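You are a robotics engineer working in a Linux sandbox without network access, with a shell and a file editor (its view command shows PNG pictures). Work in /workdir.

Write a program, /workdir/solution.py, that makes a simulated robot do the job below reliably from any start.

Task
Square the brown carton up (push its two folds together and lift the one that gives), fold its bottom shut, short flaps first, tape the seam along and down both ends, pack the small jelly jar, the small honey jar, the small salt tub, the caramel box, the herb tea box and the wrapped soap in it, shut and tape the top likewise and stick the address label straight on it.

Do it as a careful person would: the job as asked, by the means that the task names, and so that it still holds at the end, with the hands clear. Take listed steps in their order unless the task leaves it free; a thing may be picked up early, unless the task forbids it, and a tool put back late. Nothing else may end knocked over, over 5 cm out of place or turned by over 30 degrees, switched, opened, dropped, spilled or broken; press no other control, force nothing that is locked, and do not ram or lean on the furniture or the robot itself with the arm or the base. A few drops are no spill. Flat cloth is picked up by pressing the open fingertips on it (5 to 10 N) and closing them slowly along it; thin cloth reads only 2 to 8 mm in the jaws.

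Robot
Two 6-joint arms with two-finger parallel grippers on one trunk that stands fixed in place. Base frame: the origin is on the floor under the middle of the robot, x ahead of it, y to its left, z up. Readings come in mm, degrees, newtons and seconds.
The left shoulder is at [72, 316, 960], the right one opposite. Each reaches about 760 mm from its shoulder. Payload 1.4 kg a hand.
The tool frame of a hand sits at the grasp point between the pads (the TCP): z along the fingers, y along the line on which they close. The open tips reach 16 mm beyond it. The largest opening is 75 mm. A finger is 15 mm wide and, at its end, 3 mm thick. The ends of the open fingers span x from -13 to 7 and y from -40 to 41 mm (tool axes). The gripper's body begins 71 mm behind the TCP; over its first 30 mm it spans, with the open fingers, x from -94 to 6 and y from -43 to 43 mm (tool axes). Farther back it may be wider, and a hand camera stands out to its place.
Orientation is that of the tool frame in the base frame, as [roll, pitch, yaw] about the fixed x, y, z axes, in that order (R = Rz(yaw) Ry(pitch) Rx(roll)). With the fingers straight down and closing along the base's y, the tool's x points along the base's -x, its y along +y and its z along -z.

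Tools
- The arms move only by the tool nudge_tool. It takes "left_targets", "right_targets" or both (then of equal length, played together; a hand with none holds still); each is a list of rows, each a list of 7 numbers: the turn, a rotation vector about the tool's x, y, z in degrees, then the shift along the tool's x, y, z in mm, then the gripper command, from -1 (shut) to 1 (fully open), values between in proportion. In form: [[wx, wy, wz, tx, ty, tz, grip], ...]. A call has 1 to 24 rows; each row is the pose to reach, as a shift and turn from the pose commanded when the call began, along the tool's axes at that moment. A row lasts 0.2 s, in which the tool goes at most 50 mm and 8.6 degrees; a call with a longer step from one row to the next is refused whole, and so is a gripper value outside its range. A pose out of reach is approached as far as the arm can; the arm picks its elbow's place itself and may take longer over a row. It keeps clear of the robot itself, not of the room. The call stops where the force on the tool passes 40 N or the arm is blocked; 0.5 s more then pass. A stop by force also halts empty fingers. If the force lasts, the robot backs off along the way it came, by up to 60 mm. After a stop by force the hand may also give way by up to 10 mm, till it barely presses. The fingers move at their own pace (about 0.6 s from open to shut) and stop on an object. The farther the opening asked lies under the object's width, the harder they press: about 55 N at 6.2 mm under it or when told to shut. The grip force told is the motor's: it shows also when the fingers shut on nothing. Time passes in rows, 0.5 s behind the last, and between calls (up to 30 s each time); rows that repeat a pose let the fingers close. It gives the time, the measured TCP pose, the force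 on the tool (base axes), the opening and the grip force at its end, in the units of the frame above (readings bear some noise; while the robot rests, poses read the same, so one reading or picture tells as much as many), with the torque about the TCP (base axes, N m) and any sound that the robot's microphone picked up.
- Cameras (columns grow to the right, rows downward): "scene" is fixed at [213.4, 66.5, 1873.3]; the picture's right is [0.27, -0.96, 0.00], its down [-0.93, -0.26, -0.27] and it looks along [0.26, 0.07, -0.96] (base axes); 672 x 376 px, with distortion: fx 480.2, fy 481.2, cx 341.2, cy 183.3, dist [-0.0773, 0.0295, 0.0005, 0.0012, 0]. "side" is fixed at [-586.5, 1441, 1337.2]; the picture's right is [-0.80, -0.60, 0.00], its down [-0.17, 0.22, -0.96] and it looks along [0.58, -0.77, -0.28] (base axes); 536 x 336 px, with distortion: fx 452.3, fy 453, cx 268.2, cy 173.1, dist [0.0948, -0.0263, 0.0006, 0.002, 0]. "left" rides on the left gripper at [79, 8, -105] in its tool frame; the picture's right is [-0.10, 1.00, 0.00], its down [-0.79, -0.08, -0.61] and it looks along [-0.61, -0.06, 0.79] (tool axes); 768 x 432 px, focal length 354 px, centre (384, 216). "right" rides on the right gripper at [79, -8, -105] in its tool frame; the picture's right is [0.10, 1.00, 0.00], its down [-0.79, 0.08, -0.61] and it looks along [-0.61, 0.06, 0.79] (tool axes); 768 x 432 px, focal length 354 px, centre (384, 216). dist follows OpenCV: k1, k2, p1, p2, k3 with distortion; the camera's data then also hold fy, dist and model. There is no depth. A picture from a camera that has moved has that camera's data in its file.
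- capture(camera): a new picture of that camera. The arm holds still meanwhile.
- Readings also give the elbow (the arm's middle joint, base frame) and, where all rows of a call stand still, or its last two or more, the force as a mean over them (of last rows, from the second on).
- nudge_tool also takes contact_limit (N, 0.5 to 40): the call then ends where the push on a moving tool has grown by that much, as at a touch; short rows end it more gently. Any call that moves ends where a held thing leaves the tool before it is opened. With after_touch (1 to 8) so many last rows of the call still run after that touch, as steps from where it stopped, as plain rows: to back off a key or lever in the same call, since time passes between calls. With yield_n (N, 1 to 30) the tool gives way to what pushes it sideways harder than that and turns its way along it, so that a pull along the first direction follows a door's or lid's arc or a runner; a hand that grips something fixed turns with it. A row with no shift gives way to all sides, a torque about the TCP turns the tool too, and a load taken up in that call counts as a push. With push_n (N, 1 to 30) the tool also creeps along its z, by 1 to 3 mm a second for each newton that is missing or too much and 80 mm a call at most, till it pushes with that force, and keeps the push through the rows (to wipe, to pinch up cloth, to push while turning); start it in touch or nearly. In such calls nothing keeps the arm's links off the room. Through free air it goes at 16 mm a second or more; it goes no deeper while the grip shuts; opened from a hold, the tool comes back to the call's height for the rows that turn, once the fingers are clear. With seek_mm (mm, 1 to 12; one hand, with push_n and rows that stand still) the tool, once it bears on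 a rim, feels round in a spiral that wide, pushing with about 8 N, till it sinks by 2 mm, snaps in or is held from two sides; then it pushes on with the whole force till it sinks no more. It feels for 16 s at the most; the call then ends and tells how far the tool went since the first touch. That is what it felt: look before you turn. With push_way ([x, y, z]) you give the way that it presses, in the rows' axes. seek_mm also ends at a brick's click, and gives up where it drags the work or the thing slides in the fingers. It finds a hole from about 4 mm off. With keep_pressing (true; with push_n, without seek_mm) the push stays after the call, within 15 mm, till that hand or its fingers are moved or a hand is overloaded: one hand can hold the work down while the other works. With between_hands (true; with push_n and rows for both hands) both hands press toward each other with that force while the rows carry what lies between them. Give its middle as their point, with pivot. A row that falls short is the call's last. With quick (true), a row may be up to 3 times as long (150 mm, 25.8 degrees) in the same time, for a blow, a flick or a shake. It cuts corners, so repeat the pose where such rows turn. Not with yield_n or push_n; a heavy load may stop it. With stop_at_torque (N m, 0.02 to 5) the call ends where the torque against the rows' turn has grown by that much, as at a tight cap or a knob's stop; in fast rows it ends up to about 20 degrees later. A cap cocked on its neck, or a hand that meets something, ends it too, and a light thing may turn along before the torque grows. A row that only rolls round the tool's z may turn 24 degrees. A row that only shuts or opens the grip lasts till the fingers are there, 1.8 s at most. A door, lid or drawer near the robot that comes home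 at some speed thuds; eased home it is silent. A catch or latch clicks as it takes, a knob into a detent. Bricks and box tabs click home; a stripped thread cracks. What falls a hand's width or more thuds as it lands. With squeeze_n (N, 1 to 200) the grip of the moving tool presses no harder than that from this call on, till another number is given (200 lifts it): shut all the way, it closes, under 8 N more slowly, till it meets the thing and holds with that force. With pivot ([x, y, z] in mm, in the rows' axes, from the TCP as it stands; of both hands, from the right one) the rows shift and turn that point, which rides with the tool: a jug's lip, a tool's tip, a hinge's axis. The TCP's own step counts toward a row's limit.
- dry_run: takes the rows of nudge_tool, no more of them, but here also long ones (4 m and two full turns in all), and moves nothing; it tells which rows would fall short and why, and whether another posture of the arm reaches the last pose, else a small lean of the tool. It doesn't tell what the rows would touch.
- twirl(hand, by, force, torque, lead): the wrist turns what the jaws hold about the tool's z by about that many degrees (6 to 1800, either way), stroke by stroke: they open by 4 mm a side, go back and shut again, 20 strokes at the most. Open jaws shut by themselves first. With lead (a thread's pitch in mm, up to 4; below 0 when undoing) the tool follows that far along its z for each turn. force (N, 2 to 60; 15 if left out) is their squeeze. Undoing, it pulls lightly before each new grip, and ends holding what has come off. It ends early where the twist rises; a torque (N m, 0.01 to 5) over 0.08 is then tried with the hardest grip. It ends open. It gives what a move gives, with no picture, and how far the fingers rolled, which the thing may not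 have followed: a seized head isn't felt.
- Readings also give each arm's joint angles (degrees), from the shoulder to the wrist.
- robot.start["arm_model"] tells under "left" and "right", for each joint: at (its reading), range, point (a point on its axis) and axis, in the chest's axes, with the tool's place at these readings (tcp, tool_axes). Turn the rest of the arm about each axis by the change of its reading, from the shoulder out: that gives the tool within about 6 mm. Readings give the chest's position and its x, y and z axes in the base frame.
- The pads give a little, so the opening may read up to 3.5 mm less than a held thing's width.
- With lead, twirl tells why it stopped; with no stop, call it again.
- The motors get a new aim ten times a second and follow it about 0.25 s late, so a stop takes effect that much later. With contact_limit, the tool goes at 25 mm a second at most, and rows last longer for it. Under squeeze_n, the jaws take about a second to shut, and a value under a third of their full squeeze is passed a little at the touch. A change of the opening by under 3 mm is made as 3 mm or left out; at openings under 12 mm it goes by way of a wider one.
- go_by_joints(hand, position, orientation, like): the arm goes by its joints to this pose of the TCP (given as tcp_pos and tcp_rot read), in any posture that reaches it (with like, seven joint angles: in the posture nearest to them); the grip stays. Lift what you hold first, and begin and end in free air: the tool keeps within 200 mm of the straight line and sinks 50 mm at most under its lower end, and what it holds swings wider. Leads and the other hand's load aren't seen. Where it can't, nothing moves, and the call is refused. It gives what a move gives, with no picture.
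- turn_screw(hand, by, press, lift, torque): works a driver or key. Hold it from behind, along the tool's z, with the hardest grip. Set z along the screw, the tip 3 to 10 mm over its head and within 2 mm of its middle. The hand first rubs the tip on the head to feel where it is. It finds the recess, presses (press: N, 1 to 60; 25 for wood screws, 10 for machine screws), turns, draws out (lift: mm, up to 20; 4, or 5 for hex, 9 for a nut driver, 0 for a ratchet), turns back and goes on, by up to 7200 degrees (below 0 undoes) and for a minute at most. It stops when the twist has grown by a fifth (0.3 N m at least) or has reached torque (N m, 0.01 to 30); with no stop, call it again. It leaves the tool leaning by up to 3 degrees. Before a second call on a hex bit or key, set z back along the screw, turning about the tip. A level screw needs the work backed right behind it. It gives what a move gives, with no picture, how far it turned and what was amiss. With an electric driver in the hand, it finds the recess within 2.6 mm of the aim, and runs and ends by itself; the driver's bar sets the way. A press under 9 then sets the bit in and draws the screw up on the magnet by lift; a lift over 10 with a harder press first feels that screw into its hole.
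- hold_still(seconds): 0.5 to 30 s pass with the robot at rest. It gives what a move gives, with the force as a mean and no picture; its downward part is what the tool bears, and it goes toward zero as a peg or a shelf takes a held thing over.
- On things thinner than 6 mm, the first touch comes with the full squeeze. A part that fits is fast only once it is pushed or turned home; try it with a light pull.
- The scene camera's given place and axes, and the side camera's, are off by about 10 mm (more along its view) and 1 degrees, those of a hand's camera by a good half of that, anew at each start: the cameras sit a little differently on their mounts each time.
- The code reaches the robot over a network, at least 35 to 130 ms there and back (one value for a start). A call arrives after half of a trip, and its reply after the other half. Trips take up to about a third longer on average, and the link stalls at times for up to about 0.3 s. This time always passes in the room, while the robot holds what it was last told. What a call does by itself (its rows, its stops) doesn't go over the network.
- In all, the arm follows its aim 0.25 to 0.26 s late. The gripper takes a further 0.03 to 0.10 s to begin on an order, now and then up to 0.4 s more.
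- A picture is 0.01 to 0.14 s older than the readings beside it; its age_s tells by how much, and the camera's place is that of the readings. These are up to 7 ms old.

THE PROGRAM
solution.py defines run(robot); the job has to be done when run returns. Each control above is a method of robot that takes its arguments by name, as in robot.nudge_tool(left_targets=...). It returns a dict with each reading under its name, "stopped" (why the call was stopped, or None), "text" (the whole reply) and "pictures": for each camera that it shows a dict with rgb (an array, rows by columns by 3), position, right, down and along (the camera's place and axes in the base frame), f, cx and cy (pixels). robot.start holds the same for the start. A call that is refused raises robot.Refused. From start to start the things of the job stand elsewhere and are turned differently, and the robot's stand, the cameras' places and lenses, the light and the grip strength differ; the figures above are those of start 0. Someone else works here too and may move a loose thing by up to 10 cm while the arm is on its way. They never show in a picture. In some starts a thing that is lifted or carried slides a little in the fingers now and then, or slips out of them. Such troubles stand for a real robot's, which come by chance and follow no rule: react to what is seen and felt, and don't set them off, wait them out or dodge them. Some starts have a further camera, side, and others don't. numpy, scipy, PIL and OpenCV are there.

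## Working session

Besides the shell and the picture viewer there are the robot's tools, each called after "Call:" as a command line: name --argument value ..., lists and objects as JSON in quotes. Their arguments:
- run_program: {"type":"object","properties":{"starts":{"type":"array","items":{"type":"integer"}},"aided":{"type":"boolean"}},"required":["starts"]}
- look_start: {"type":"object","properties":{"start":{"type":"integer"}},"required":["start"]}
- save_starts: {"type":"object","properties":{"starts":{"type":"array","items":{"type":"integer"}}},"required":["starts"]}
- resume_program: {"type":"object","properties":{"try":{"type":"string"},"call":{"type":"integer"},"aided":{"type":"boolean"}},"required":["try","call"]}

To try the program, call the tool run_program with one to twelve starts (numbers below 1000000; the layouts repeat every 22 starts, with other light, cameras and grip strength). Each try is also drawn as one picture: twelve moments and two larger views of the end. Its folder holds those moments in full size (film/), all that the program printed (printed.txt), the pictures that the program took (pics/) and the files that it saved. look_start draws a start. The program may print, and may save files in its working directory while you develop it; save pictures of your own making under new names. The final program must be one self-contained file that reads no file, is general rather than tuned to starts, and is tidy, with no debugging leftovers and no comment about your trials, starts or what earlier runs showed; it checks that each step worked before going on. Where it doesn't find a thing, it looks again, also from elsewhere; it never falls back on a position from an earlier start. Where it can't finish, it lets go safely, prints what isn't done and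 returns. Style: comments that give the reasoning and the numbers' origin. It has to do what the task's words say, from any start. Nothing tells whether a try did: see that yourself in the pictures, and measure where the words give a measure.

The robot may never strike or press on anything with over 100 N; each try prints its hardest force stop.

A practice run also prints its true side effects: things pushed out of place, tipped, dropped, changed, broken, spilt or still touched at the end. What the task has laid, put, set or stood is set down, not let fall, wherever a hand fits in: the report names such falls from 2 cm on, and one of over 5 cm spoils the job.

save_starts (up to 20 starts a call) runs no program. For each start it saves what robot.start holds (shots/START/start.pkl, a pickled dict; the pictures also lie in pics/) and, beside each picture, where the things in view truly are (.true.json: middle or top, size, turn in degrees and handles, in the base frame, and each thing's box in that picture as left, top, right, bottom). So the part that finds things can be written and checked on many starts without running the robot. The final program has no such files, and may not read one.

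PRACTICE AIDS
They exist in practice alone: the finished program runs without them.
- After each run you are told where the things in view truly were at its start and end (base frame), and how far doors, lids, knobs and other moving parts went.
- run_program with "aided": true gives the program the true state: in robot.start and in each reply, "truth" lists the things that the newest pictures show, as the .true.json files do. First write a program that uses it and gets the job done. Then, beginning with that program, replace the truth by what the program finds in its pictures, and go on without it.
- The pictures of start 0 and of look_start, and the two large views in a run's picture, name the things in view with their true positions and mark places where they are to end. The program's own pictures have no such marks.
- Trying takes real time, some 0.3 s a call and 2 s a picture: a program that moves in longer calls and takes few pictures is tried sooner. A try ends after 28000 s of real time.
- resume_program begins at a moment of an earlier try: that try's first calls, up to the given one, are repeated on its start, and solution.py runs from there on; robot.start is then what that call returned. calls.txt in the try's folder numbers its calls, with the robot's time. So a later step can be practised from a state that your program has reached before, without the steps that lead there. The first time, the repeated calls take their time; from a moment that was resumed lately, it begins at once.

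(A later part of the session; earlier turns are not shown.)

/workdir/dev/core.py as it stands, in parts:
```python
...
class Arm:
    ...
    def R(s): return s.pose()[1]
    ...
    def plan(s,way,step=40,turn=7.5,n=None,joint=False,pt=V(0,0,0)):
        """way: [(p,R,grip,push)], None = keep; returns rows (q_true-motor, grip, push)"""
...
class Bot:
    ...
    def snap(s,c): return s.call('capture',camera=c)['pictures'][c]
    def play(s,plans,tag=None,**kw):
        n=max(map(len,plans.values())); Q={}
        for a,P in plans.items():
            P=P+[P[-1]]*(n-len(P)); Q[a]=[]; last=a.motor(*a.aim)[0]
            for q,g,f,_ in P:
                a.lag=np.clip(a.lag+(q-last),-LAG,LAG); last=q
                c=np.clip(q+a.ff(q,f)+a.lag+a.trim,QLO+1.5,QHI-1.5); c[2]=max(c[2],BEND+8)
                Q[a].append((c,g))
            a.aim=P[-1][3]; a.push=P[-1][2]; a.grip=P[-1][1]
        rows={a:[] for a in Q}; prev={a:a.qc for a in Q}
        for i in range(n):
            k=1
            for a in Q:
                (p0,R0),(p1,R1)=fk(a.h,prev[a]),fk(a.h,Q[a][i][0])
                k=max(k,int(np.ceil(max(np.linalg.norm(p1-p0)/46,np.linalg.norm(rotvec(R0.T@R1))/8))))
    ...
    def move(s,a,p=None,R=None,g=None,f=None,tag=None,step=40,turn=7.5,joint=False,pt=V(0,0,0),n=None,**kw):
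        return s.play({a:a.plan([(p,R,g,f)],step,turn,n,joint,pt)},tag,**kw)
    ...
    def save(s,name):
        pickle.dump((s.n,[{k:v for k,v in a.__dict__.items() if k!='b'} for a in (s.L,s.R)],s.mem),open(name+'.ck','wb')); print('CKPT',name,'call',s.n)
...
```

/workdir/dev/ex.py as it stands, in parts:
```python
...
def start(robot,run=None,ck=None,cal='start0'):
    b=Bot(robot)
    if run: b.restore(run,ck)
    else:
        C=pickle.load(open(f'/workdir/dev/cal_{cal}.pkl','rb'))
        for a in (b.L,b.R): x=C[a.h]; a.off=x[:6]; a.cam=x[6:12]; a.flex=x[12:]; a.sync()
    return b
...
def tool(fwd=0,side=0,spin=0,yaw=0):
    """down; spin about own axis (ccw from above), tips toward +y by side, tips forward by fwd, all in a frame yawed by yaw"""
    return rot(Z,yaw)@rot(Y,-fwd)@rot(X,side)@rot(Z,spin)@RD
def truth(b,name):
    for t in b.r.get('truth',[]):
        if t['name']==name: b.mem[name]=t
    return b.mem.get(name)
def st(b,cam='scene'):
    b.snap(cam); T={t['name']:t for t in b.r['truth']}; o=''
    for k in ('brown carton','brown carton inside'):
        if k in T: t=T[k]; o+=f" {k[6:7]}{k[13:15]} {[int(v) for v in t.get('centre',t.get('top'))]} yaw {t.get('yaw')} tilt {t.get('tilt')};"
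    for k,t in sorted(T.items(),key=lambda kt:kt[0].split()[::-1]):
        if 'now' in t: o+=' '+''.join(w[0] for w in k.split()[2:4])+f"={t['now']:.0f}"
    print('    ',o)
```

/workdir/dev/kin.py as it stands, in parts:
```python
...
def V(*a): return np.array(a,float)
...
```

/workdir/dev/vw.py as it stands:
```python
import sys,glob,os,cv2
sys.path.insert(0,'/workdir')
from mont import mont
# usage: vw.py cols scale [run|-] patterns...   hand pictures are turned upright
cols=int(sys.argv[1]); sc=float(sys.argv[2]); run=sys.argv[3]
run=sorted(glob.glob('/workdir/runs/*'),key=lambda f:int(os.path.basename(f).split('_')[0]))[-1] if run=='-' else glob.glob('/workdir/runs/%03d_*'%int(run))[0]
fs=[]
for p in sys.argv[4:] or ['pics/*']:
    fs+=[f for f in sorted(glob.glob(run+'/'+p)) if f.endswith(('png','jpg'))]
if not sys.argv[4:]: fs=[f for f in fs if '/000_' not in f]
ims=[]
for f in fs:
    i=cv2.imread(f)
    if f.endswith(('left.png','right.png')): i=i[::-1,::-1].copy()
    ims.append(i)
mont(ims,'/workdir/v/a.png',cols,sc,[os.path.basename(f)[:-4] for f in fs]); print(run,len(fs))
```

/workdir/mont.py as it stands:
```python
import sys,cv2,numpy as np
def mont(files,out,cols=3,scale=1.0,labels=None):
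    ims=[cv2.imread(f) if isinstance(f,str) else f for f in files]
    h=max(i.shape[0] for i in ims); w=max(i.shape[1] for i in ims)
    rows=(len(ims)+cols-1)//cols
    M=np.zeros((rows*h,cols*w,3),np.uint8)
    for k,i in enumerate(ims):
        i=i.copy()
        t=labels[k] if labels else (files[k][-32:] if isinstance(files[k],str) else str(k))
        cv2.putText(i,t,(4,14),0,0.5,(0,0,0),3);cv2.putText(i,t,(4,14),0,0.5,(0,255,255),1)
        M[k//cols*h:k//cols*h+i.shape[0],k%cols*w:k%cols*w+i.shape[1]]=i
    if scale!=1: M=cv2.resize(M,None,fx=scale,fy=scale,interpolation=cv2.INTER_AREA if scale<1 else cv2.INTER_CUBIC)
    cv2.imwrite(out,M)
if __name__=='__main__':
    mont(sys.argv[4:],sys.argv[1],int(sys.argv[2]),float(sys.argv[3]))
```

Call:
run_program --starts '[17]' --aided true

```text
start 17: the program ran to its end; ended at 45 s after 40 calls; force stops 0; side effects: none; picture: runs/013_start17/film.png
truly, at the start (base frame, mm): brown carton middle [485.0, 75.0, 722.0], turned -90.0 degrees; small jelly jar middle [433.0, 266.0, 751.0], turned -35.0 degrees; brown carton inside top [440.0, 75.0, 798.0], turned -90.0 degrees; small honey jar middle [507.0, 452.0, 751.0], turned -70.0 degrees; small salt tub middle [341.0, 399.0, 750.0], turned 109.0 degrees; caramel box middle [333.0, -496.0, 750.0], turned 93.0 degrees; herb tea box middle [327.0, -334.0, 752.0], turned -88.0 degrees; wrapped soap middle [347.0, -421.0, 737.0], turned 63.0 degrees; address label middle [555.0, 335.0, 795.0], turned -90.0 degrees; brown carton back bottom flap middle [396.0, -75.0, 731.0], turned to 0.0 degrees (shut 90.0, open 0.0); brown carton left bottom flap middle [400.0, 110.0, 728.0], turned to 0.0 degrees (shut 90.0, open 0.0); brown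 carton front bottom flap middle [396.0, 75.0, 722.0], turned to 0.0 degrees (shut 90.0, open 0.0); brown carton back wall middle [485.0, -75.0, 731.0], turned to 178.0 degrees (shut 90.0, open 0.0); brown carton left wall middle [485.0, 110.0, 728.0], turned to 2.0 degrees (shut 90.0, open 0.0); label feeder middle [581.0, 335.0, 757.0], turned -90.0 degrees; brown carton back top flap middle [574.0, -75.0, 731.0], turned to 0.0 degrees (shut 90.0, open 0.0)
truly, at the end (base frame, mm): brown carton middle [487.0, 76.0, 722.0], turned -91.0 degrees; small jelly jar middle [433.0, 266.0, 751.0], turned -35.0 degrees; brown carton inside top [442.0, 76.0, 798.0], turned -91.0 degrees; small honey jar middle [507.0, 452.0, 751.0], turned -70.0 degrees; small salt tub middle [341.0, 399.0, 750.0], turned 109.0 degrees; caramel box middle [333.0, -496.0, 750.0], turned 93.0 degrees; herb tea box middle [327.0, -334.0, 752.0], turned -88.0 degrees; wrapped soap middle [347.0, -421.0, 737.0], turned 63.0 degrees; address label middle [556.0, 336.0, 795.0], turned -90.0 degrees; brown carton left wall middle [487.0, 111.0, 728.0], turned to 2.0 degrees (shut 90.0, open 0.0); brown carton left bottom flap middle [402.0, 112.0, 728.0], turned to 0.2 degrees (shut 90.0, open 0.0); brown carton left top flap middle [572.0, 110.0, 729.0], turned to -0.8 degrees (shut 90.0, open 0.0); brown carton front bottom flap middle [398.0, 76.0, 722.0], turned to 0.0 degrees (shut 90.0, open 0.0); brown carton front top flap middle [576.0, 75.0, 722.0], turned to 0.6 degrees (shut 90.0, open 0.0); label feeder middle [582.0, 336.0, 757.0], turned -90.0 degrees; brown carton back wall middle [486.0, -74.0, 731.0], turned to 178.0 degrees (shut 90.0, open 0.0)
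truly, parts that move: brown carton back bottom flap turns from 90 (shut) to 0 (open) degrees: 0 at the start, 0 to 0.5 on the way, 0.5 at the end; brown carton left bottom flap turns from 90 (shut) to 0 (open) degrees: 0 at the start, 0 to 0.2 on the way, 0.2 at the end; brown carton front bottom flap turns from 90 (shut) to 0 (open) degrees: 0 at the start, 0 to 0 on the way, 0 at the end; brown carton back wall turns from 90 (shut) to 0 (open) degrees: 178 at the start, 178 to 178 on the way, 178 at the end; brown carton left wall turns from 90 (shut) to 0 (open) degrees: 2 at the start, 2 to 2 on the way, 2 at the end; brown carton back top flap turns from 90 (shut) to 0 (open) degrees: 0 at the start, 0 to 0 on the way, 0 at the end; brown carton front top flap turns from 90 (shut) to 0 (open) degrees: 0 at the start, 0 to 0.6 on the way, 0.6 at the end; brown carton left top flap turns from 90 (shut) to 0 (open) degrees: 0 at the start, -0.9 to 0 on the way, -0.8 at the end
69 -181 756] err[-4 -3 -7] 1deg felt[-0.9 3.8 3 ] gap 74.9
      c [486, 43, 724] yaw -91.0 tilt 1; cin [441, 45, 801] yaw -91.0 tilt None; bb=0 lb=0 rb=0 rt=0 bw=178 lw=2 rw=2
#20 16 l p[478 158 740] err[ 2 -7 6] 1deg felt[ 1.2 -2.5 -4.9] gap 0.0
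#20 16 r p[ 470 -179 775] err[-3 -5 -6] 2deg felt[-0.6 3.2 3.1] gap 74.9
      c [486, 44, 729] yaw -91.0 tilt 4; cin [441, 50, 806] yaw -91.0 tilt None; bb=0 lb=0 rb=0 lt=0 bw=178 lw=2 rw=2
#23 30 l p[478 158 740] err[ 2 -7 6] 1deg felt[ 1.2 -1.5 -4.8] gap 0.0
#23 30 r p[ 472 -174 802] err[ -0 -15 -8] 3deg felt[-0.5 4.2 2.3] gap 74.9
      c [487, 45, 738] yaw -90.0 tilt 8; cin [442, 56, 814] yaw -90.0 tilt None; bb=0 lb=0 rb=0 lt=0 bw=178 lw=2 rw=2
#25 45 l p[479 160 740] err[ 2 -5 6] 1deg felt[ 1.2 -1.3 -4.9] gap 0.0
#25 45 r p[ 478 -166 827] err[ 5 -30 -9] 7deg felt[-0.7 6.7 2 ] gap 74.9
      c [488, 47, 746] yaw -90.0 tilt 13; cin [444, 64, 821] yaw -90.0 tilt None; bb=0 lb=0 rb=0 lt=0 bw=178 lw=2 rw=2
#27 60 l p[479 162 740] err[ 2 -3 6] 1deg felt[ 1.2 -1.6 -5.1] gap 0.0
#27 60 r p[ 484 -155 844] err[ 12 -51 -11] 11deg felt[-1.7 10.1 1.7] gap 74.9
      c [490, 51, 752] yaw -89.0 tilt 16; cin [445, 71, 826] yaw -89.0 tilt None; bb=0 lb=0 rb=0 rt=0 bw=178 lw=2 rw=2
#30 75 l p[481 182 740] err[ 4 13 6] 2deg felt[ 1.5 -4.5 -4.7] gap 0.0
#30 75 r p[ 487 -131 856] err[ 15 -63 -9] 13deg felt[-1 12.4 -3.3] gap 74.9
      c [492, 70, 756] yaw -88.0 tilt 18; cin [448, 93, 830] yaw -88.0 tilt None; bb=0 lb=0 rb=0 rt=0 bw=178 lw=2 rw=2
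#32 90 l p[481 194 737] err[ 4 21 5] 4deg felt[ 2.9 -8.1 -7.6] gap 0.0
#32 90 r p[ 485 -118 857] err[ 12 -89 -13] 18deg felt[-0.4 16 -3.9] gap 75.2
      c [492, 80, 758] yaw -89.0 tilt 19; cin [448, 104, 831] yaw -89.0 tilt None; bb=0 lb=0 rb=0 rt=0 bw=178 lw=2 rw=2
  TEXT ['stops so far: 1', 'stopped in row 4 (left hand): the arm was blocked (hand on something outside); the commanded pose is now the measured one']
#34 105 l p[481 203 738] err[0 0 0] 0deg felt[0 0 0] gap 0.0
#34 105 r p[ 476 -126 843] err[0 0 0] 0deg felt[0 0 0] gap 74.9
      c [487, 76, 722] yaw -91.0 tilt 0; cin [442, 76, 799] yaw -91.0 tilt None; bb=0 lb=0 rb=-0 lt=-1 bw=178 lw=2 rw=2
CKPT sq call 36
  TEXT ['stops so far: 1']
#37 r p[482 -66 934] err[4 4 6] 4deg felt[-1 -1.7 3.4] gap 74.9
      c [487, 76, 722] yaw -91.0 tilt 0; cin [442, 76, 798] yaw -91.0 tilt None; fb=0 lb=0 ft=1 lt=-1 bw=178 lw=2
      c [487, 76, 722] yaw -91.0 tilt 0; cin [442, 76, 798] yaw -91.0 tilt None; fb=0 lb=0 ft=1 lt=-1 bw=178 lw=2
```

```bash
cd /workdir; head -16 runs/013_start17/printed.txt; python3 dev/vw.py 3 0.8 - 'pics/0[0-9][1-9]_right.png' 'pics/0[1-9][0-9]_left.png' 'pics/0[1-9]0_right.png' 'film/*0[58]*'; ls runs/013_start17/film
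```

```text
#4 r p[477 -31 746] err[-1 -1 -1] 0deg felt[ 0.2 -0.4 -5.6] gap 74.9
#5 r p[479 -77 746] err[ 1 13 -1] 3deg felt[-0.3 -2 -1.8] gap 74.9
      c [485, 52, 722] yaw -90.0 tilt 0; cin [440, 52, 799] yaw -90.0 tilt None; bb=0 fb=-0 lb=0 bt=0 ft=-0 bw=178 lw=2
#10 l p[475 177 740] err[-2 0 5] 0deg felt[ 1.7 -0.4 -5.5] gap 0.0
#11 r p[ 471 -194 751] err[-2 1 2] 0deg felt[ 0.4 1.2 -3 ] gap 74.9
#12 l p[475 175 739] err[-2 10 5] 2deg felt[ 1.3 -1.9 -6.4] gap 0.0
#13 r p[ 470 -190 748] err[ -2 -10  0] 2deg felt[ 1.6 3.9 -6.6] gap 74.9
#14 l p[477 155 740] err[ 1 -10  6] 2deg felt[ 1 -3 -5.4] gap 0.0
#14 r p[ 472 -183 749] err[-1 -4 1] 1deg felt[ 1  5.5 -4.5] gap 74.9
      c [486, 41, 722] yaw -90.0 tilt 0; cin [442, 41, 799] yaw -90.0 tilt None; bb=0 fb=0 lb=0 bt=0 lt=0 bw=178 lw=2
CKPT touch call 17
#18 8 l p[478 156 740] err[ 1 -9 6] 1deg felt[ 1.3 -3.4 -5 ] gap 0.0
#18 8 r p[ 469 -181 756] err[-4 -3 -7] 1deg felt[-0.9 3.8 3 ] gap 74.9
      c [486, 43, 724] yaw -91.0 tilt 1; cin [441, 45, 801] yaw -91.0 tilt None; bb=0 lb=0 rb=0 rt=0 bw=178 lw=2 rw=2
#20 16 l p[478 158 740] err[ 2 -7 6] 1deg felt[ 1.2 -2.5 -4.9] gap 0.0
#20 16 r p[ 470 -179 775] err[-3 -5 -6] 2deg felt[-0.6 3.2 3.1] gap 74.9
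/workdir/runs/013_start17 7
00_0s.png
01_6s.png
02_14s.png
03_18s.png
04_21s.png
05_23s.png
06_26s.png
07_28s.png
08_31s.png
09_34s.png
10_45s.png
11_45s.png
```

View /workdir/v/a.png

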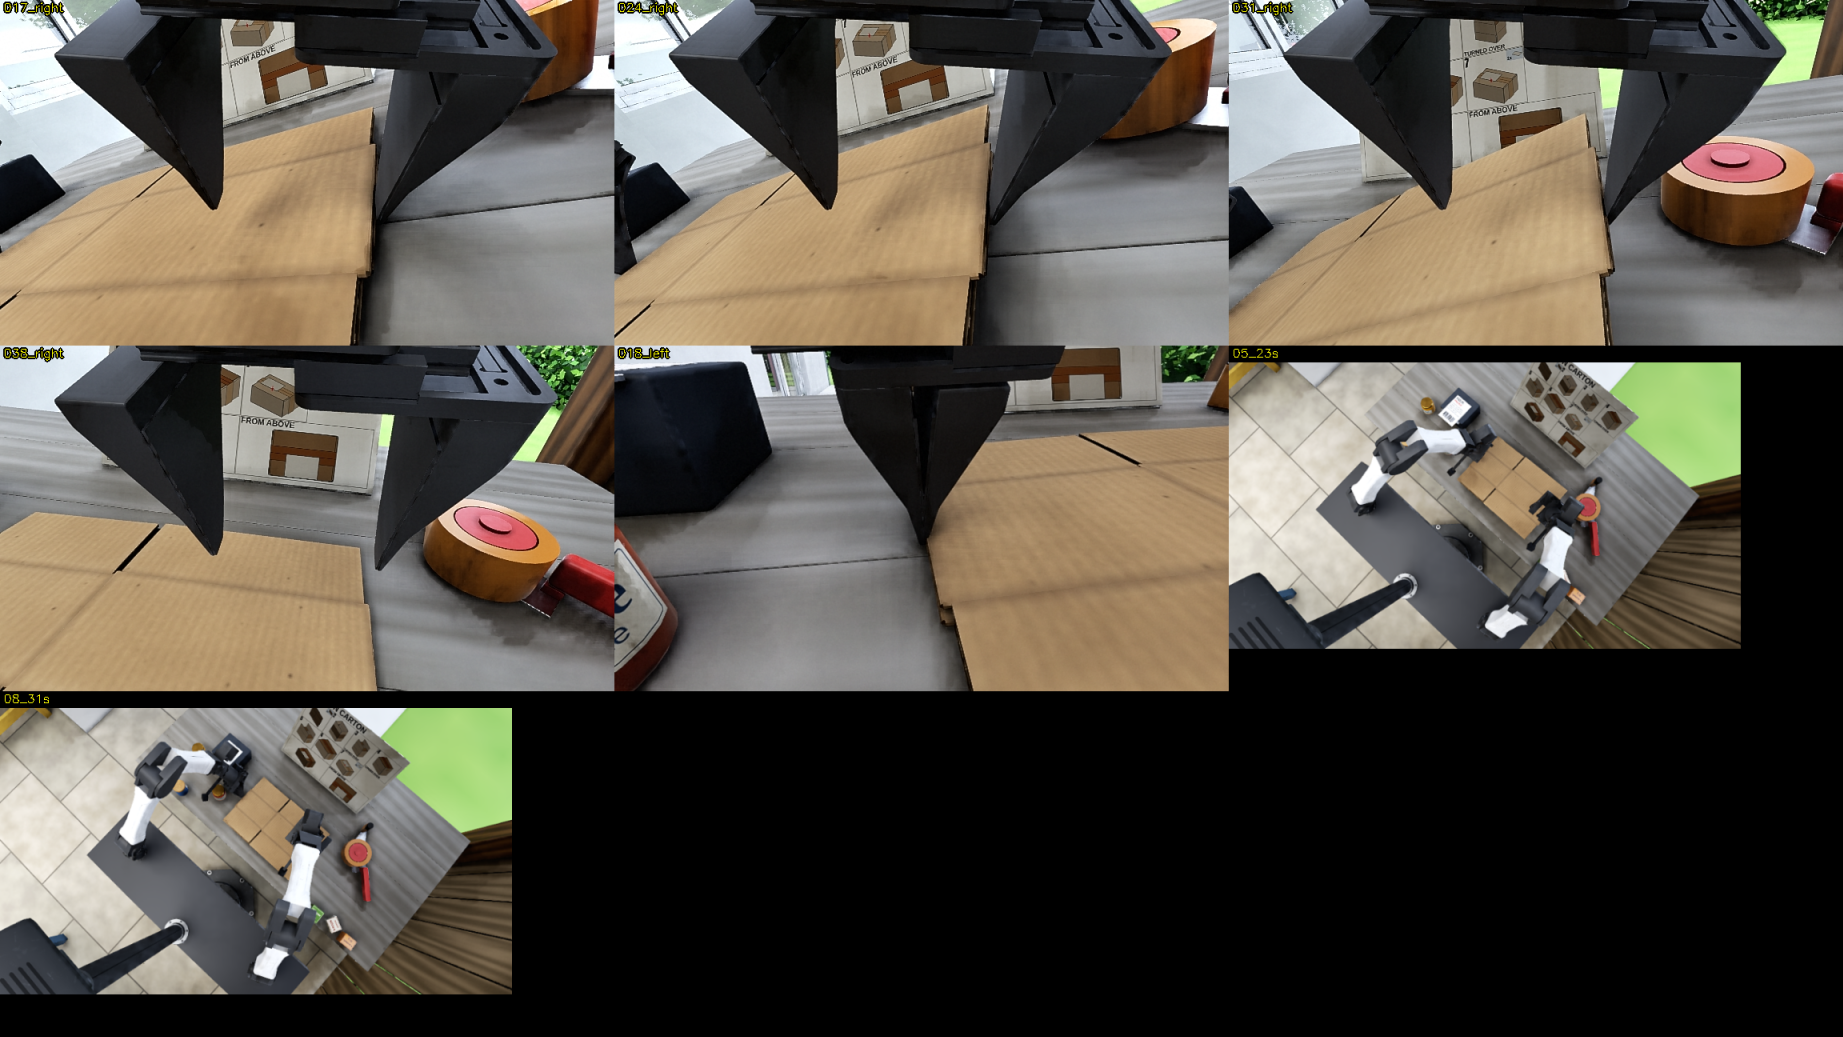

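```bash
cd /workdir; python3 -c "
import cv2
from mont import mont
r='runs/013_start17/pics/'
a=cv2.imread(r+'018_left.png')[::-1,::-1][200:432,330:520]
b=cv2.imread(r+'017_right.png')[::-1,::-1][200:432,370:560]
c=cv2.imread(r+'031_right.png')[::-1,::-1][200:432,390:580]
import numpy as np
g=lambda i:(255*(i/255.)**.6).astype(np.uint8)
mont([g(a),g(b),g(c)],'v/a.png',3,3.2)"
```

```text
(no output)
```

View /workdir/v/a.png

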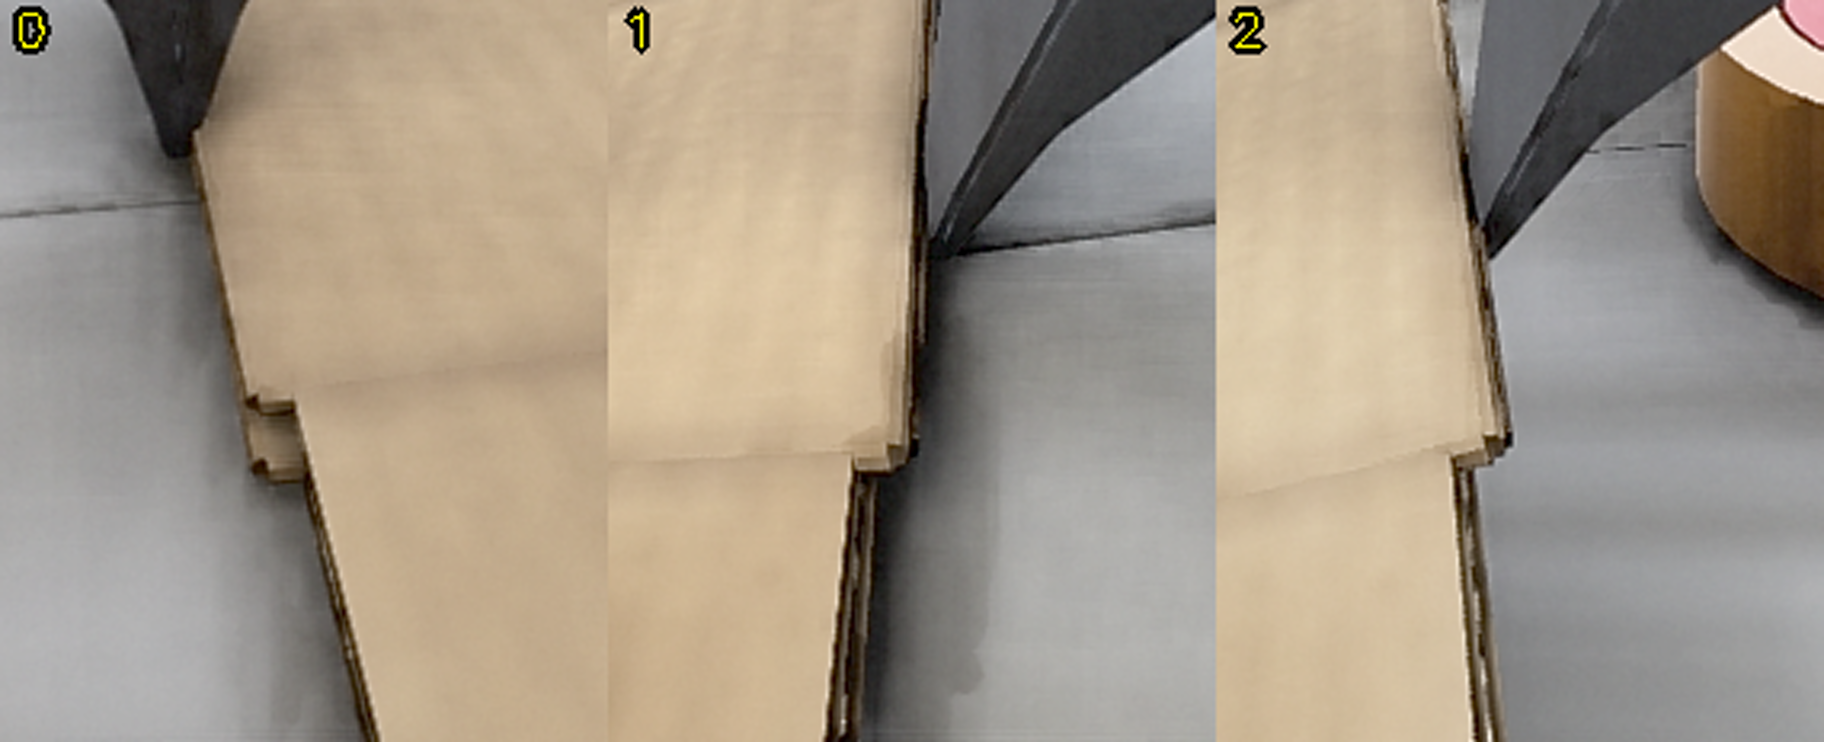

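```bash
cd /workdir; cat > solution.py <<'E'
import sys; sys.path.insert(0,'/workdir/dev')
from ex import *
TIP=V(-3,0,16); PAD=V(-3,-37.5,13)
def run(robot):
    b=start(robot,cal='start17'); L,R=b.L,b.R
    b.move(L,V(330,350,950),tool(),-1,joint=True,tag='')
    b.move(R,V(485,-30,800),tool(15),1,joint=True,pt=TIP,tag=''); b.move(R,V(485,-30,732),pt=TIP,step=20,tag='')
    b.move(R,f=V(0,0,-4),pt=TIP,n=2,tag=''); b.move(R,V(485,-120,732),f=V(0,-2,-4),pt=TIP,step=15); b.move(R,V(485,-120,800),f=0*X,pt=TIP,step=20,tag=''); st(b)
    c=V(*truth(b,'brown carton inside')['top']); yl=c[1]+110; x=c[0]+45
    b.move(L,V(x,yl+20,800),tool(20,-18),-1,joint=True,pt=TIP,tag=''); b.move(R,V(x,yl-390,800),tool(20,18),-1,joint=True,pt=TIP,tag='')
    b.move(L,V(x,yl+15,725),pt=TIP,step=20); b.move(R,V(x,yl-385,722),pt=TIP,step=20)
    def both(pl,pr,fl,fr,n=3,tag=None): b.play({L:L.plan([(pl,None,None,fl)],pt=TIP,n=n),R:R.plan([(pr,None,None,fr)],pt=TIP,n=n)},tag=tag)
    both(V(x,yl+3,725),V(x,yl-373,722),V(0,-3,-1),V(0,3,-1))
    b.save('touch')
    both(None,None,V(0,-10,-1),V(0,10,0)); st(b)
    both(None,V(x,yl-373,742),None,None); st(b)
    for f in (14,18,22,26,30):
        both(None,None,V(0,-f,-1),V(0,f,0),tag=f); st(b)
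        if truth(b,'brown carton left wall')['now']>4: break
    b.snap('right'); b.snap('left'); b.save('open')
E
```

```text
(no output)
```

Call:
run_program --starts '[17]' --aided true

```text
start 17: the program ran to its end; ended at 26 s after 28 calls; force stops 0; side effects: parcel is still touched; parcel right is still touched; parcel left is still touched; picture: runs/014_start17/film.png
truly, at the start (base frame, mm): brown carton middle [485.0, 75.0, 722.0], turned -90.0 degrees; small jelly jar middle [433.0, 266.0, 751.0], turned -35.0 degrees; brown carton inside top [440.0, 75.0, 798.0], turned -90.0 degrees; small honey jar middle [507.0, 452.0, 751.0], turned -70.0 degrees; small salt tub middle [341.0, 399.0, 750.0], turned 109.0 degrees; caramel box middle [333.0, -496.0, 750.0], turned 93.0 degrees; herb tea box middle [327.0, -334.0, 752.0], turned -88.0 degrees; wrapped soap middle [347.0, -421.0, 737.0], turned 63.0 degrees; address label middle [555.0, 335.0, 795.0], turned -90.0 degrees; brown carton back bottom flap middle [396.0, -75.0, 731.0], turned to 0.0 degrees (shut 90.0, open 0.0); brown carton left bottom flap middle [400.0, 110.0, 728.0], turned to 0.0 degrees (shut 90.0, open 0.0); brown carton front bottom flap middle [396.0, 75.0, 722.0], turned to 0.0 degrees (shut 90.0, open 0.0); brown carton back wall middle [485.0, -75.0, 731.0], turned to 178.0 degrees (shut 90.0, open 0.0); brown carton left wall middle [485.0, 110.0, 728.0], turned to 2.0 degrees (shut 90.0, open 0.0); label feeder middle [581.0, 335.0, 757.0], turned -90.0 degrees; brown carton back top flap middle [574.0, -75.0, 731.0], turned to 0.0 degrees (shut 90.0, open 0.0)
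truly, at the end (base frame, mm): brown carton middle [479.0, 27.0, 727.0], turned -91.0 degrees; small jelly jar middle [452.0, 334.0, 751.0], turned -34.0 degrees; brown carton inside top [435.0, 31.0, 805.0], turned -91.0 degrees; small honey jar middle [507.0, 452.0, 751.0], turned -70.0 degrees; small salt tub middle [341.0, 399.0, 750.0], turned 109.0 degrees; caramel box middle [333.0, -496.0, 750.0], turned 93.0 degrees; herb tea box middle [327.0, -334.0, 752.0], turned -88.0 degrees; wrapped soap middle [347.0, -421.0, 737.0], turned 63.0 degrees; address label middle [555.0, 335.0, 795.0], turned -90.0 degrees; brown carton left wall middle [479.0, 62.0, 732.0], turned to 2.0 degrees (shut 90.0, open 0.0); brown carton right wall middle [477.0, -158.0, 738.0], turned to 2.0 degrees (shut 90.0, open 0.0); brown carton right bottom flap middle [392.0, -157.0, 739.0], turned to 0.0 degrees (shut 90.0, open 0.0); brown carton left bottom flap middle [394.0, 63.0, 733.0], turned to 0.0 degrees (shut 90.0, open 0.0); brown carton back wall middle [477.0, -123.0, 743.0], turned to 178.0 degrees (shut 90.0, open 0.0); brown carton left top flap middle [564.0, 61.0, 732.0], turned to 0.0 degrees (shut 90.0, open 0.0); brown carton back bottom flap middle [388.0, -122.0, 744.0], turned to 0.0 degrees (shut 90.0, open 0.0)
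truly, parts that move: brown carton back bottom flap turns from 90 (shut) to 0 (open) degrees: 0 at the start, 0 to 0 on the way, 0 at the end; brown carton left bottom flap turns from 90 (shut) to 0 (open) degrees: 0 at the start, 0 to 0 on the way, 0 at the end; brown carton front bottom flap turns from 90 (shut) to 0 (open) degrees: 0 at the start, 0 to 0 on the way, 0 at the end; brown carton back wall turns from 90 (shut) to 0 (open) degrees: 178 at the start, 178 to 178 on the way, 178 at the end; brown carton left wall turns from 90 (shut) to 0 (open) degrees: 2 at the start, 2 to 2 on the way, 2 at the end; brown carton back top flap turns from 90 (shut) to 0 (open) degrees: 0 at the start, 0 to 0 on the way, 0 at the end; brown carton front top flap turns from 90 (shut) to 0 (open) degrees: 0 at the start, 0 to 0.2 on the way, 0.2 at the end; brown carton left top flap turns from 90 (shut) to 0 (open) degrees: 0 at the start, 0 to 0 on the way, 0 at the end
#5 r p[ 477 -117 745] err[-1 3 -1] 1deg felt[-0.3 -2.9 -1.9] gap 74.9
      c [480, 29, 722] yaw -89.0 tilt 0; cin [435, 28, 798] yaw -89.0 tilt None; bb=0 fb=-0 lb=0 bt=0 ft=-0 bw=178 lw=2
#10 l p[469 157 739] err[-3 -1 1] 0deg felt[ 0.8 -1.1 -3 ] gap 0.0
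#11 r p[ 470 -250 737] err[-2 2 2] 0deg felt[ 0.9 1 -2.9] gap 0.0
#12 l p[469 144 740] err[-3 -2 1] 1deg felt[ 0.9 -3.5 -4.2] gap 0.0
#12 r p[ 466 -233 734] err[-6 7 -1] 2deg felt[ 0.6 2.3 -3.2] gap 0.0
CKPT touch call 12
#13 l p[469 141 740] err[-3 -5 2] 1deg felt[ 0.6 -9.9 -3.4] gap 0.0
#13 r p[ 466 -231 735] err[-6 9 -1] 2deg felt[ 0.6 9 -2.2] gap 0.0
      c [481, 27, 722] yaw -89.0 tilt 0; cin [436, 26, 799] yaw -89.0 tilt None; bb=0 fb=0 lb=0 ft=0 lt=0 bw=178 lw=2
#15 l p[470 141 740] err[-2 -5 2] 1deg felt[ 0.6 -9.9 -3.2] gap 0.0
#15 r p[ 461 -231 751] err[-11  9 -4] 3deg felt[0.1 7.9 1.4] gap 0.0
      c [479, 27, 727] yaw -90.0 tilt 2; cin [435, 30, 804] yaw -90.0 tilt None; bb=0 fb=0 lb=0 ft=0 lt=0 bw=178 lw=2
#17 14 l p[470 140 741] err[-2 -6 3] 1deg felt[ 0.7 -13.7 -3.4] gap 0.0
#17 14 r p[ 461 -229 752] err[-11 11 -3] 3deg felt[ 0.2 11.8 1.2] gap 0.0
      c [479, 27, 727] yaw -90.0 tilt 2; cin [435, 30, 804] yaw -90.0 tilt None; bb=0 fb=0 lb=0 ft=0 lt=0 bw=178 lw=2
#19 18 l p[470 138 741] err[-2 -8 3] 1deg felt[ 0.6 -17.5 -2.8] gap 0.0
#19 18 r p[ 460 -228 753] err[-12 11 -3] 3deg felt[ 0.3 15.8 0.7] gap 0.0
      c [479, 27, 727] yaw -90.0 tilt 2; cin [435, 30, 804] yaw -90.0 tilt None; bb=0 fb=0 lb=0 ft=0 lt=0 bw=178 lw=2
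#21 22 l p[470 136 742] err[-2 -9 3] 2deg felt[ 0.6 -21.2 -2.5] gap 0.0
#21 22 r p[ 459 -227 753] err[-13 12 -2] 4deg felt[ 0.5 19.8 0.6] gap 0.0
      c [479, 27, 727] yaw -90.0 tilt 2; cin [435, 30, 804] yaw -90.0 tilt None; bb=0 fb=0 lb=0 ft=0 lt=0 bw=178 lw=2
#23 26 l p[470 135 742] err[ -2 -11  4] 2deg felt[ 0.4 -25  -2.3] gap 0.0
#23 26 r p[ 458 -226 754] err[-14 14 -1] 4deg felt[ 0.7 23.9 0.1] gap 0.0
      c [479, 27, 727] yaw -91.0 tilt 3; cin [435, 31, 805] yaw -91.0 tilt None; bb=0 fb=0 lb=0 ft=0 lt=0 bw=178 lw=2
#25 30 l p[470 133 743] err[ -2 -13  4] 2deg felt[ -0.1 -28.5 -1.4] gap 0.0
#25 30 r p[ 458 -225 754] err[-14 15 -2] 4deg felt[ 0.7 27.7 -0 ] gap 0.0
      c [479, 27, 727] yaw -91.0 tilt 3; cin [435, 31, 805] yaw -91.0 tilt None; bb=0 fb=0 lb=0 ft=0 lt=0 bw=178 lw=2
CKPT open call 28
```

```bash
cd /workdir; cat > solution.py <<'E'
import sys; sys.path.insert(0,'/workdir/dev')
from ex import *
TIP=V(-3,0,16); PAD=V(-3,-37.5,13)
def run(robot):
    b=start(robot,cal='start17'); L,R=b.L,b.R; C=V(79,0,-105)
    for y,yaw in ((-190,0),(-215,25)):
        b.move(R,V(375,y,830),tool(48,0,0,yaw),1,joint=True,pt=C,tag=''); b.move(R,V(375,y,756),pt=C,step=20); b.snap('right'); b.move(R,V(375,y,830),pt=C,tag='')
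    for y,yaw in ((170,0),(35,0),(-35,0)):
        x=375 if y>100 else 290
        b.move(R,V(x,y,830),tool(48,0,0,yaw),1,joint=True,pt=C,tag=''); b.move(R,V(x,y,756),pt=C,step=20); b.snap('right'); b.move(R,V(x,y,830),pt=C,tag='')
E
```

```text
(no output)
```

Call:
run_program --starts '[17]' --aided true

```text
start 17: the program ran to its end; ended at 23 s after 20 calls; force stops 0; side effects: none; picture: runs/015_start17/film.png
truly, at the start (base frame, mm): brown carton middle [485.0, 75.0, 722.0], turned -90.0 degrees; small jelly jar middle [433.0, 266.0, 751.0], turned -35.0 degrees; brown carton inside top [440.0, 75.0, 798.0], turned -90.0 degrees; small honey jar middle [507.0, 452.0, 751.0], turned -70.0 degrees; small salt tub middle [341.0, 399.0, 750.0], turned 109.0 degrees; caramel box middle [333.0, -496.0, 750.0], turned 93.0 degrees; herb tea box middle [327.0, -334.0, 752.0], turned -88.0 degrees; wrapped soap middle [347.0, -421.0, 737.0], turned 63.0 degrees; address label middle [555.0, 335.0, 795.0], turned -90.0 degrees; brown carton back bottom flap middle [396.0, -75.0, 731.0], turned to 0.0 degrees (shut 90.0, open 0.0); brown carton left bottom flap middle [400.0, 110.0, 728.0], turned to 0.0 degrees (shut 90.0, open 0.0); brown carton front bottom flap middle [396.0, 75.0, 722.0], turned to 0.0 degrees (shut 90.0, open 0.0); brown carton back wall middle [485.0, -75.0, 731.0], turned to 178.0 degrees (shut 90.0, open 0.0); brown carton left wall middle [485.0, 110.0, 728.0], turned to 2.0 degrees (shut 90.0, open 0.0); label feeder middle [581.0, 335.0, 757.0], turned -90.0 degrees; brown carton back top flap middle [574.0, -75.0, 731.0], turned to 0.0 degrees (shut 90.0, open 0.0)
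truly, at the end (base frame, mm): brown carton middle [495.0, 82.0, 722.0], turned -91.0 degrees; small jelly jar middle [433.0, 266.0, 751.0], turned -35.0 degrees; brown carton inside top [450.0, 83.0, 798.0], turned -91.0 degrees; small honey jar middle [507.0, 452.0, 751.0], turned -70.0 degrees; small salt tub middle [341.0, 399.0, 750.0], turned 109.0 degrees; caramel box middle [333.0, -496.0, 750.0], turned 93.0 degrees; herb tea box middle [327.0, -334.0, 752.0], turned -88.0 degrees; wrapped soap middle [347.0, -421.0, 737.0], turned 63.0 degrees; address label middle [555.0, 335.0, 795.0], turned -90.0 degrees; brown carton left wall middle [495.0, 118.0, 728.0], turned to 2.0 degrees (shut 90.0, open 0.0); brown carton front top flap middle [584.0, 82.0, 722.0], turned to 0.0 degrees (shut 90.0, open 0.0); brown carton left top flap middle [580.0, 117.0, 728.0], turned to 0.0 degrees (shut 90.0, open 0.0); brown carton front bottom flap middle [406.0, 83.0, 722.0], turned to 0.0 degrees (shut 90.0, open 0.0); brown carton left bottom flap middle [410.0, 118.0, 728.0], turned to 0.0 degrees (shut 90.0, open 0.0); brown carton back wall middle [493.0, -67.0, 731.0], turned to 178.0 degrees (shut 90.0, open 0.0); brown carton back top flap middle [582.0, -68.0, 731.0], turned to 0.0 degrees (shut 90.0, open 0.0)
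truly, parts that move: brown carton back bottom flap turns from 90 (shut) to 0 (open) degrees: 0 at the start, 0 to 0 on the way, 0 at the end; brown carton left bottom flap turns from 90 (shut) to 0 (open) degrees: 0 at the start, 0 to 0 on the way, 0 at the end; brown carton front bottom flap turns from 90 (shut) to 0 (open) degrees: 0 at the start, 0 to 0 on the way, 0 at the end; brown carton back wall turns from 90 (shut) to 0 (open) degrees: 178 at the start, 178 to 178 on the way, 178 at the end; brown carton left wall turns from 90 (shut) to 0 (open) degrees: 2 at the start, 2 to 2 on the way, 2 at the end; brown carton back top flap turns from 90 (shut) to 0 (open) degrees: 0 at the start, 0 to 0 on the way, 0 at the end; brown carton front top flap turns from 90 (shut) to 0 (open) degrees: 0 at the start, 0 to 0 on the way, 0 at the end; brown carton right wall turns from 90 (shut) to 0 (open) degrees: 2 at the start, 2 to 2 on the way, 2 at the end
#2 r p[ 500 -194 742] err[-5 -4 -3] 1deg felt[ 3.3 -0.1 -3.8] gap 74.9
#6 r p[ 491 -159 744] err[-2 1 -1] 0deg felt[ 1.9 0.6 -2.2] gap 74.9
  LIMIT right -26 [ 52.3  83.8  11.4  53.9 126.2  41.5]
  TEXT ['the right wrist leant on something, up to 4 N']
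  LIMIT right -22 [ 52.3  91.9  11.4  45.9 126.2  41.5]
#10 r p[519 143 744] err[ 13 -27 -0] 3deg felt[-4.6 -1.7 3.7] gap 74.9
  LIMIT right -26 [ 52.3  83.8  11.4  53.9 126.2  41.5]
  TEXT ['the right forearm leant on something, up to 4 N']
  TEXT ['the right forearm leant on something, up to 4 N']
#14 r p[523 145 740] err[102 110 -5] 2deg felt[21.8 15.3 -4.7] gap 74.9
  TEXT ['the right forearm leant on something, up to 9 N']
#18 r p[536 81 758] err[115 116 14] 6deg felt[12.6 7.7 -1.1] gap 74.9
```

```bash
cd /workdir; python3 -c "
import cv2,glob
from mont import mont
import numpy as np
g=lambda i:(255*(i/255.)**.6).astype(np.uint8)
fs=sorted(glob.glob('runs/015*/pics/*right.png'))[1:]
mont([g(cv2.imread(f)[::-1,::-1][232:432,234:534]) for f in fs],'v/a.png',3,2.1)"
```

```text
(no output)
```

View /workdir/v/a.png

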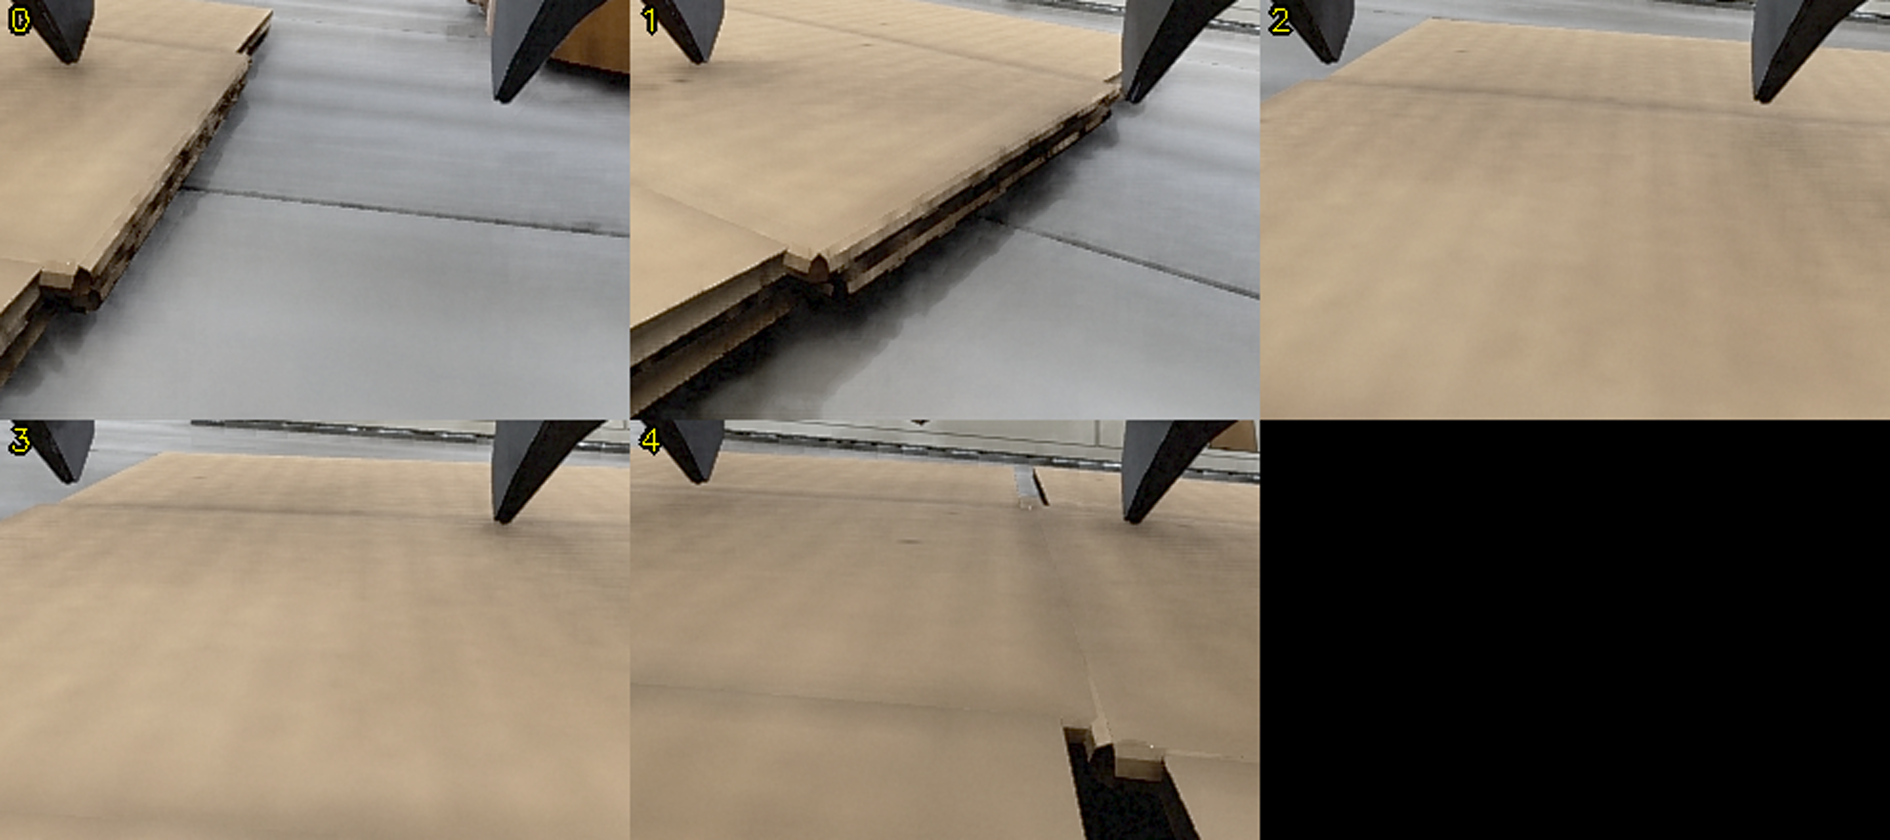

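```bash
cd /workdir; sed -i 's/c\[2\]=max(c\[2\],BEND+8)/c[2]=max(c[2],BEND+16)/' dev/core.py; cat >> dev/ex.py <<'E'
TIP=V(-3,0,16); PAD=V(-3,-37.5,13)
def pickplace(b,a,p,q,R=None):
    R=tool(0,0,0,0) if R is None else R
    b.move(a,p+Z*90,R,1,joint=True,tag=''); b.move(a,p,step=20,tag=''); b.move(a,g=-1,n=4,tag=''); b.move(a,p+Z*110,tag='')
    b.move(a,q+Z*110,joint=True,tag=''); b.move(a,q,step=20,tag=''); b.move(a,g=1,n=4,tag=''); b.move(a,q+Z*110,tag='')
def both(b,pl,pr,fl,fr,n=3,tag=None,Rl=None,Rr=None,ptl=TIP,ptr=TIP):
    b.play({b.L:b.L.plan([(pl,Rl,None,fl)],pt=ptl,n=n),b.R:b.R.plan([(pr,Rr,None,fr)],pt=ptr,n=n)},tag=tag)
E
cat > solution.py <<'E'
import sys; sys.path.insert(0,'/workdir/dev')
from ex import *
def run(robot):
    b=start(robot,cal='start17'); L,R=b.L,b.R
    b.move(L,V(433,266,900),tool(),1,joint=True,tag=''); b.snap('left'); b.move(L,V(433,266,850),tag=''); b.snap('left')
    pickplace(b,L,V(*truth(b,'small jelly jar')['centre'])+Z*10,V(330,560,762))
    b.move(R,V(485,-30,800),tool(15),1,joint=True,pt=TIP,tag=''); b.move(R,V(485,-30,732),pt=TIP,step=20,tag='')
    b.move(R,f=V(0,0,-4),pt=TIP,n=2,tag=''); b.move(R,V(465,-100,732),f=V(0,-2,-4),pt=TIP,step=15,tag=''); b.move(R,V(465,-100,800),f=0*X,pt=TIP,step=20,tag=''); st(b)
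    b.save('slid')
    for ll,lr in ((35,0),(50,50),(0,45),(0,0),(50,10)):
        c=V(*truth(b,'brown carton inside')['top']); yl=c[1]+110; x=c[0]+45
        b.move(L,V(x,yl+20,780),tool(5,-ll),-1,joint=True,pt=TIP,tag=''); b.move(R,V(x,yl-390,780),tool(5,lr),-1,joint=True,pt=TIP,tag='')
        both(b,V(x,yl+15,725),V(x,yl-385,722),None,None,tag='')
        both(b,V(x,yl+3,725),V(x,yl-373,722),V(0,-3,-2),V(0,3,-1),tag='')
        both(b,None,None,V(0,-12,-3),V(0,12,-1),tag=''); both(b,None,V(x,yl-373,745),None,V(0,12,0),tag=''); st(b)
        both(b,None,None,V(0,-26,-3),V(0,26,0),n=6,tag=(ll,lr)); st(b)
        if truth(b,'brown carton left wall')['now']>4: break
        both(b,None,V(x,yl-373,722),V(0,-3,-2),V(0,3,0),tag='')
        both(b,V(x,yl+25,725),V(x,yl-395,725),0*X,0*X,tag=''); both(b,V(x,yl+25,785),V(x,yl-395,785),0*X,0*X,tag=''); b.snap('scene')
    b.snap('right'); b.snap('left'); b.save('open')
E
```

```text
(no output)
```

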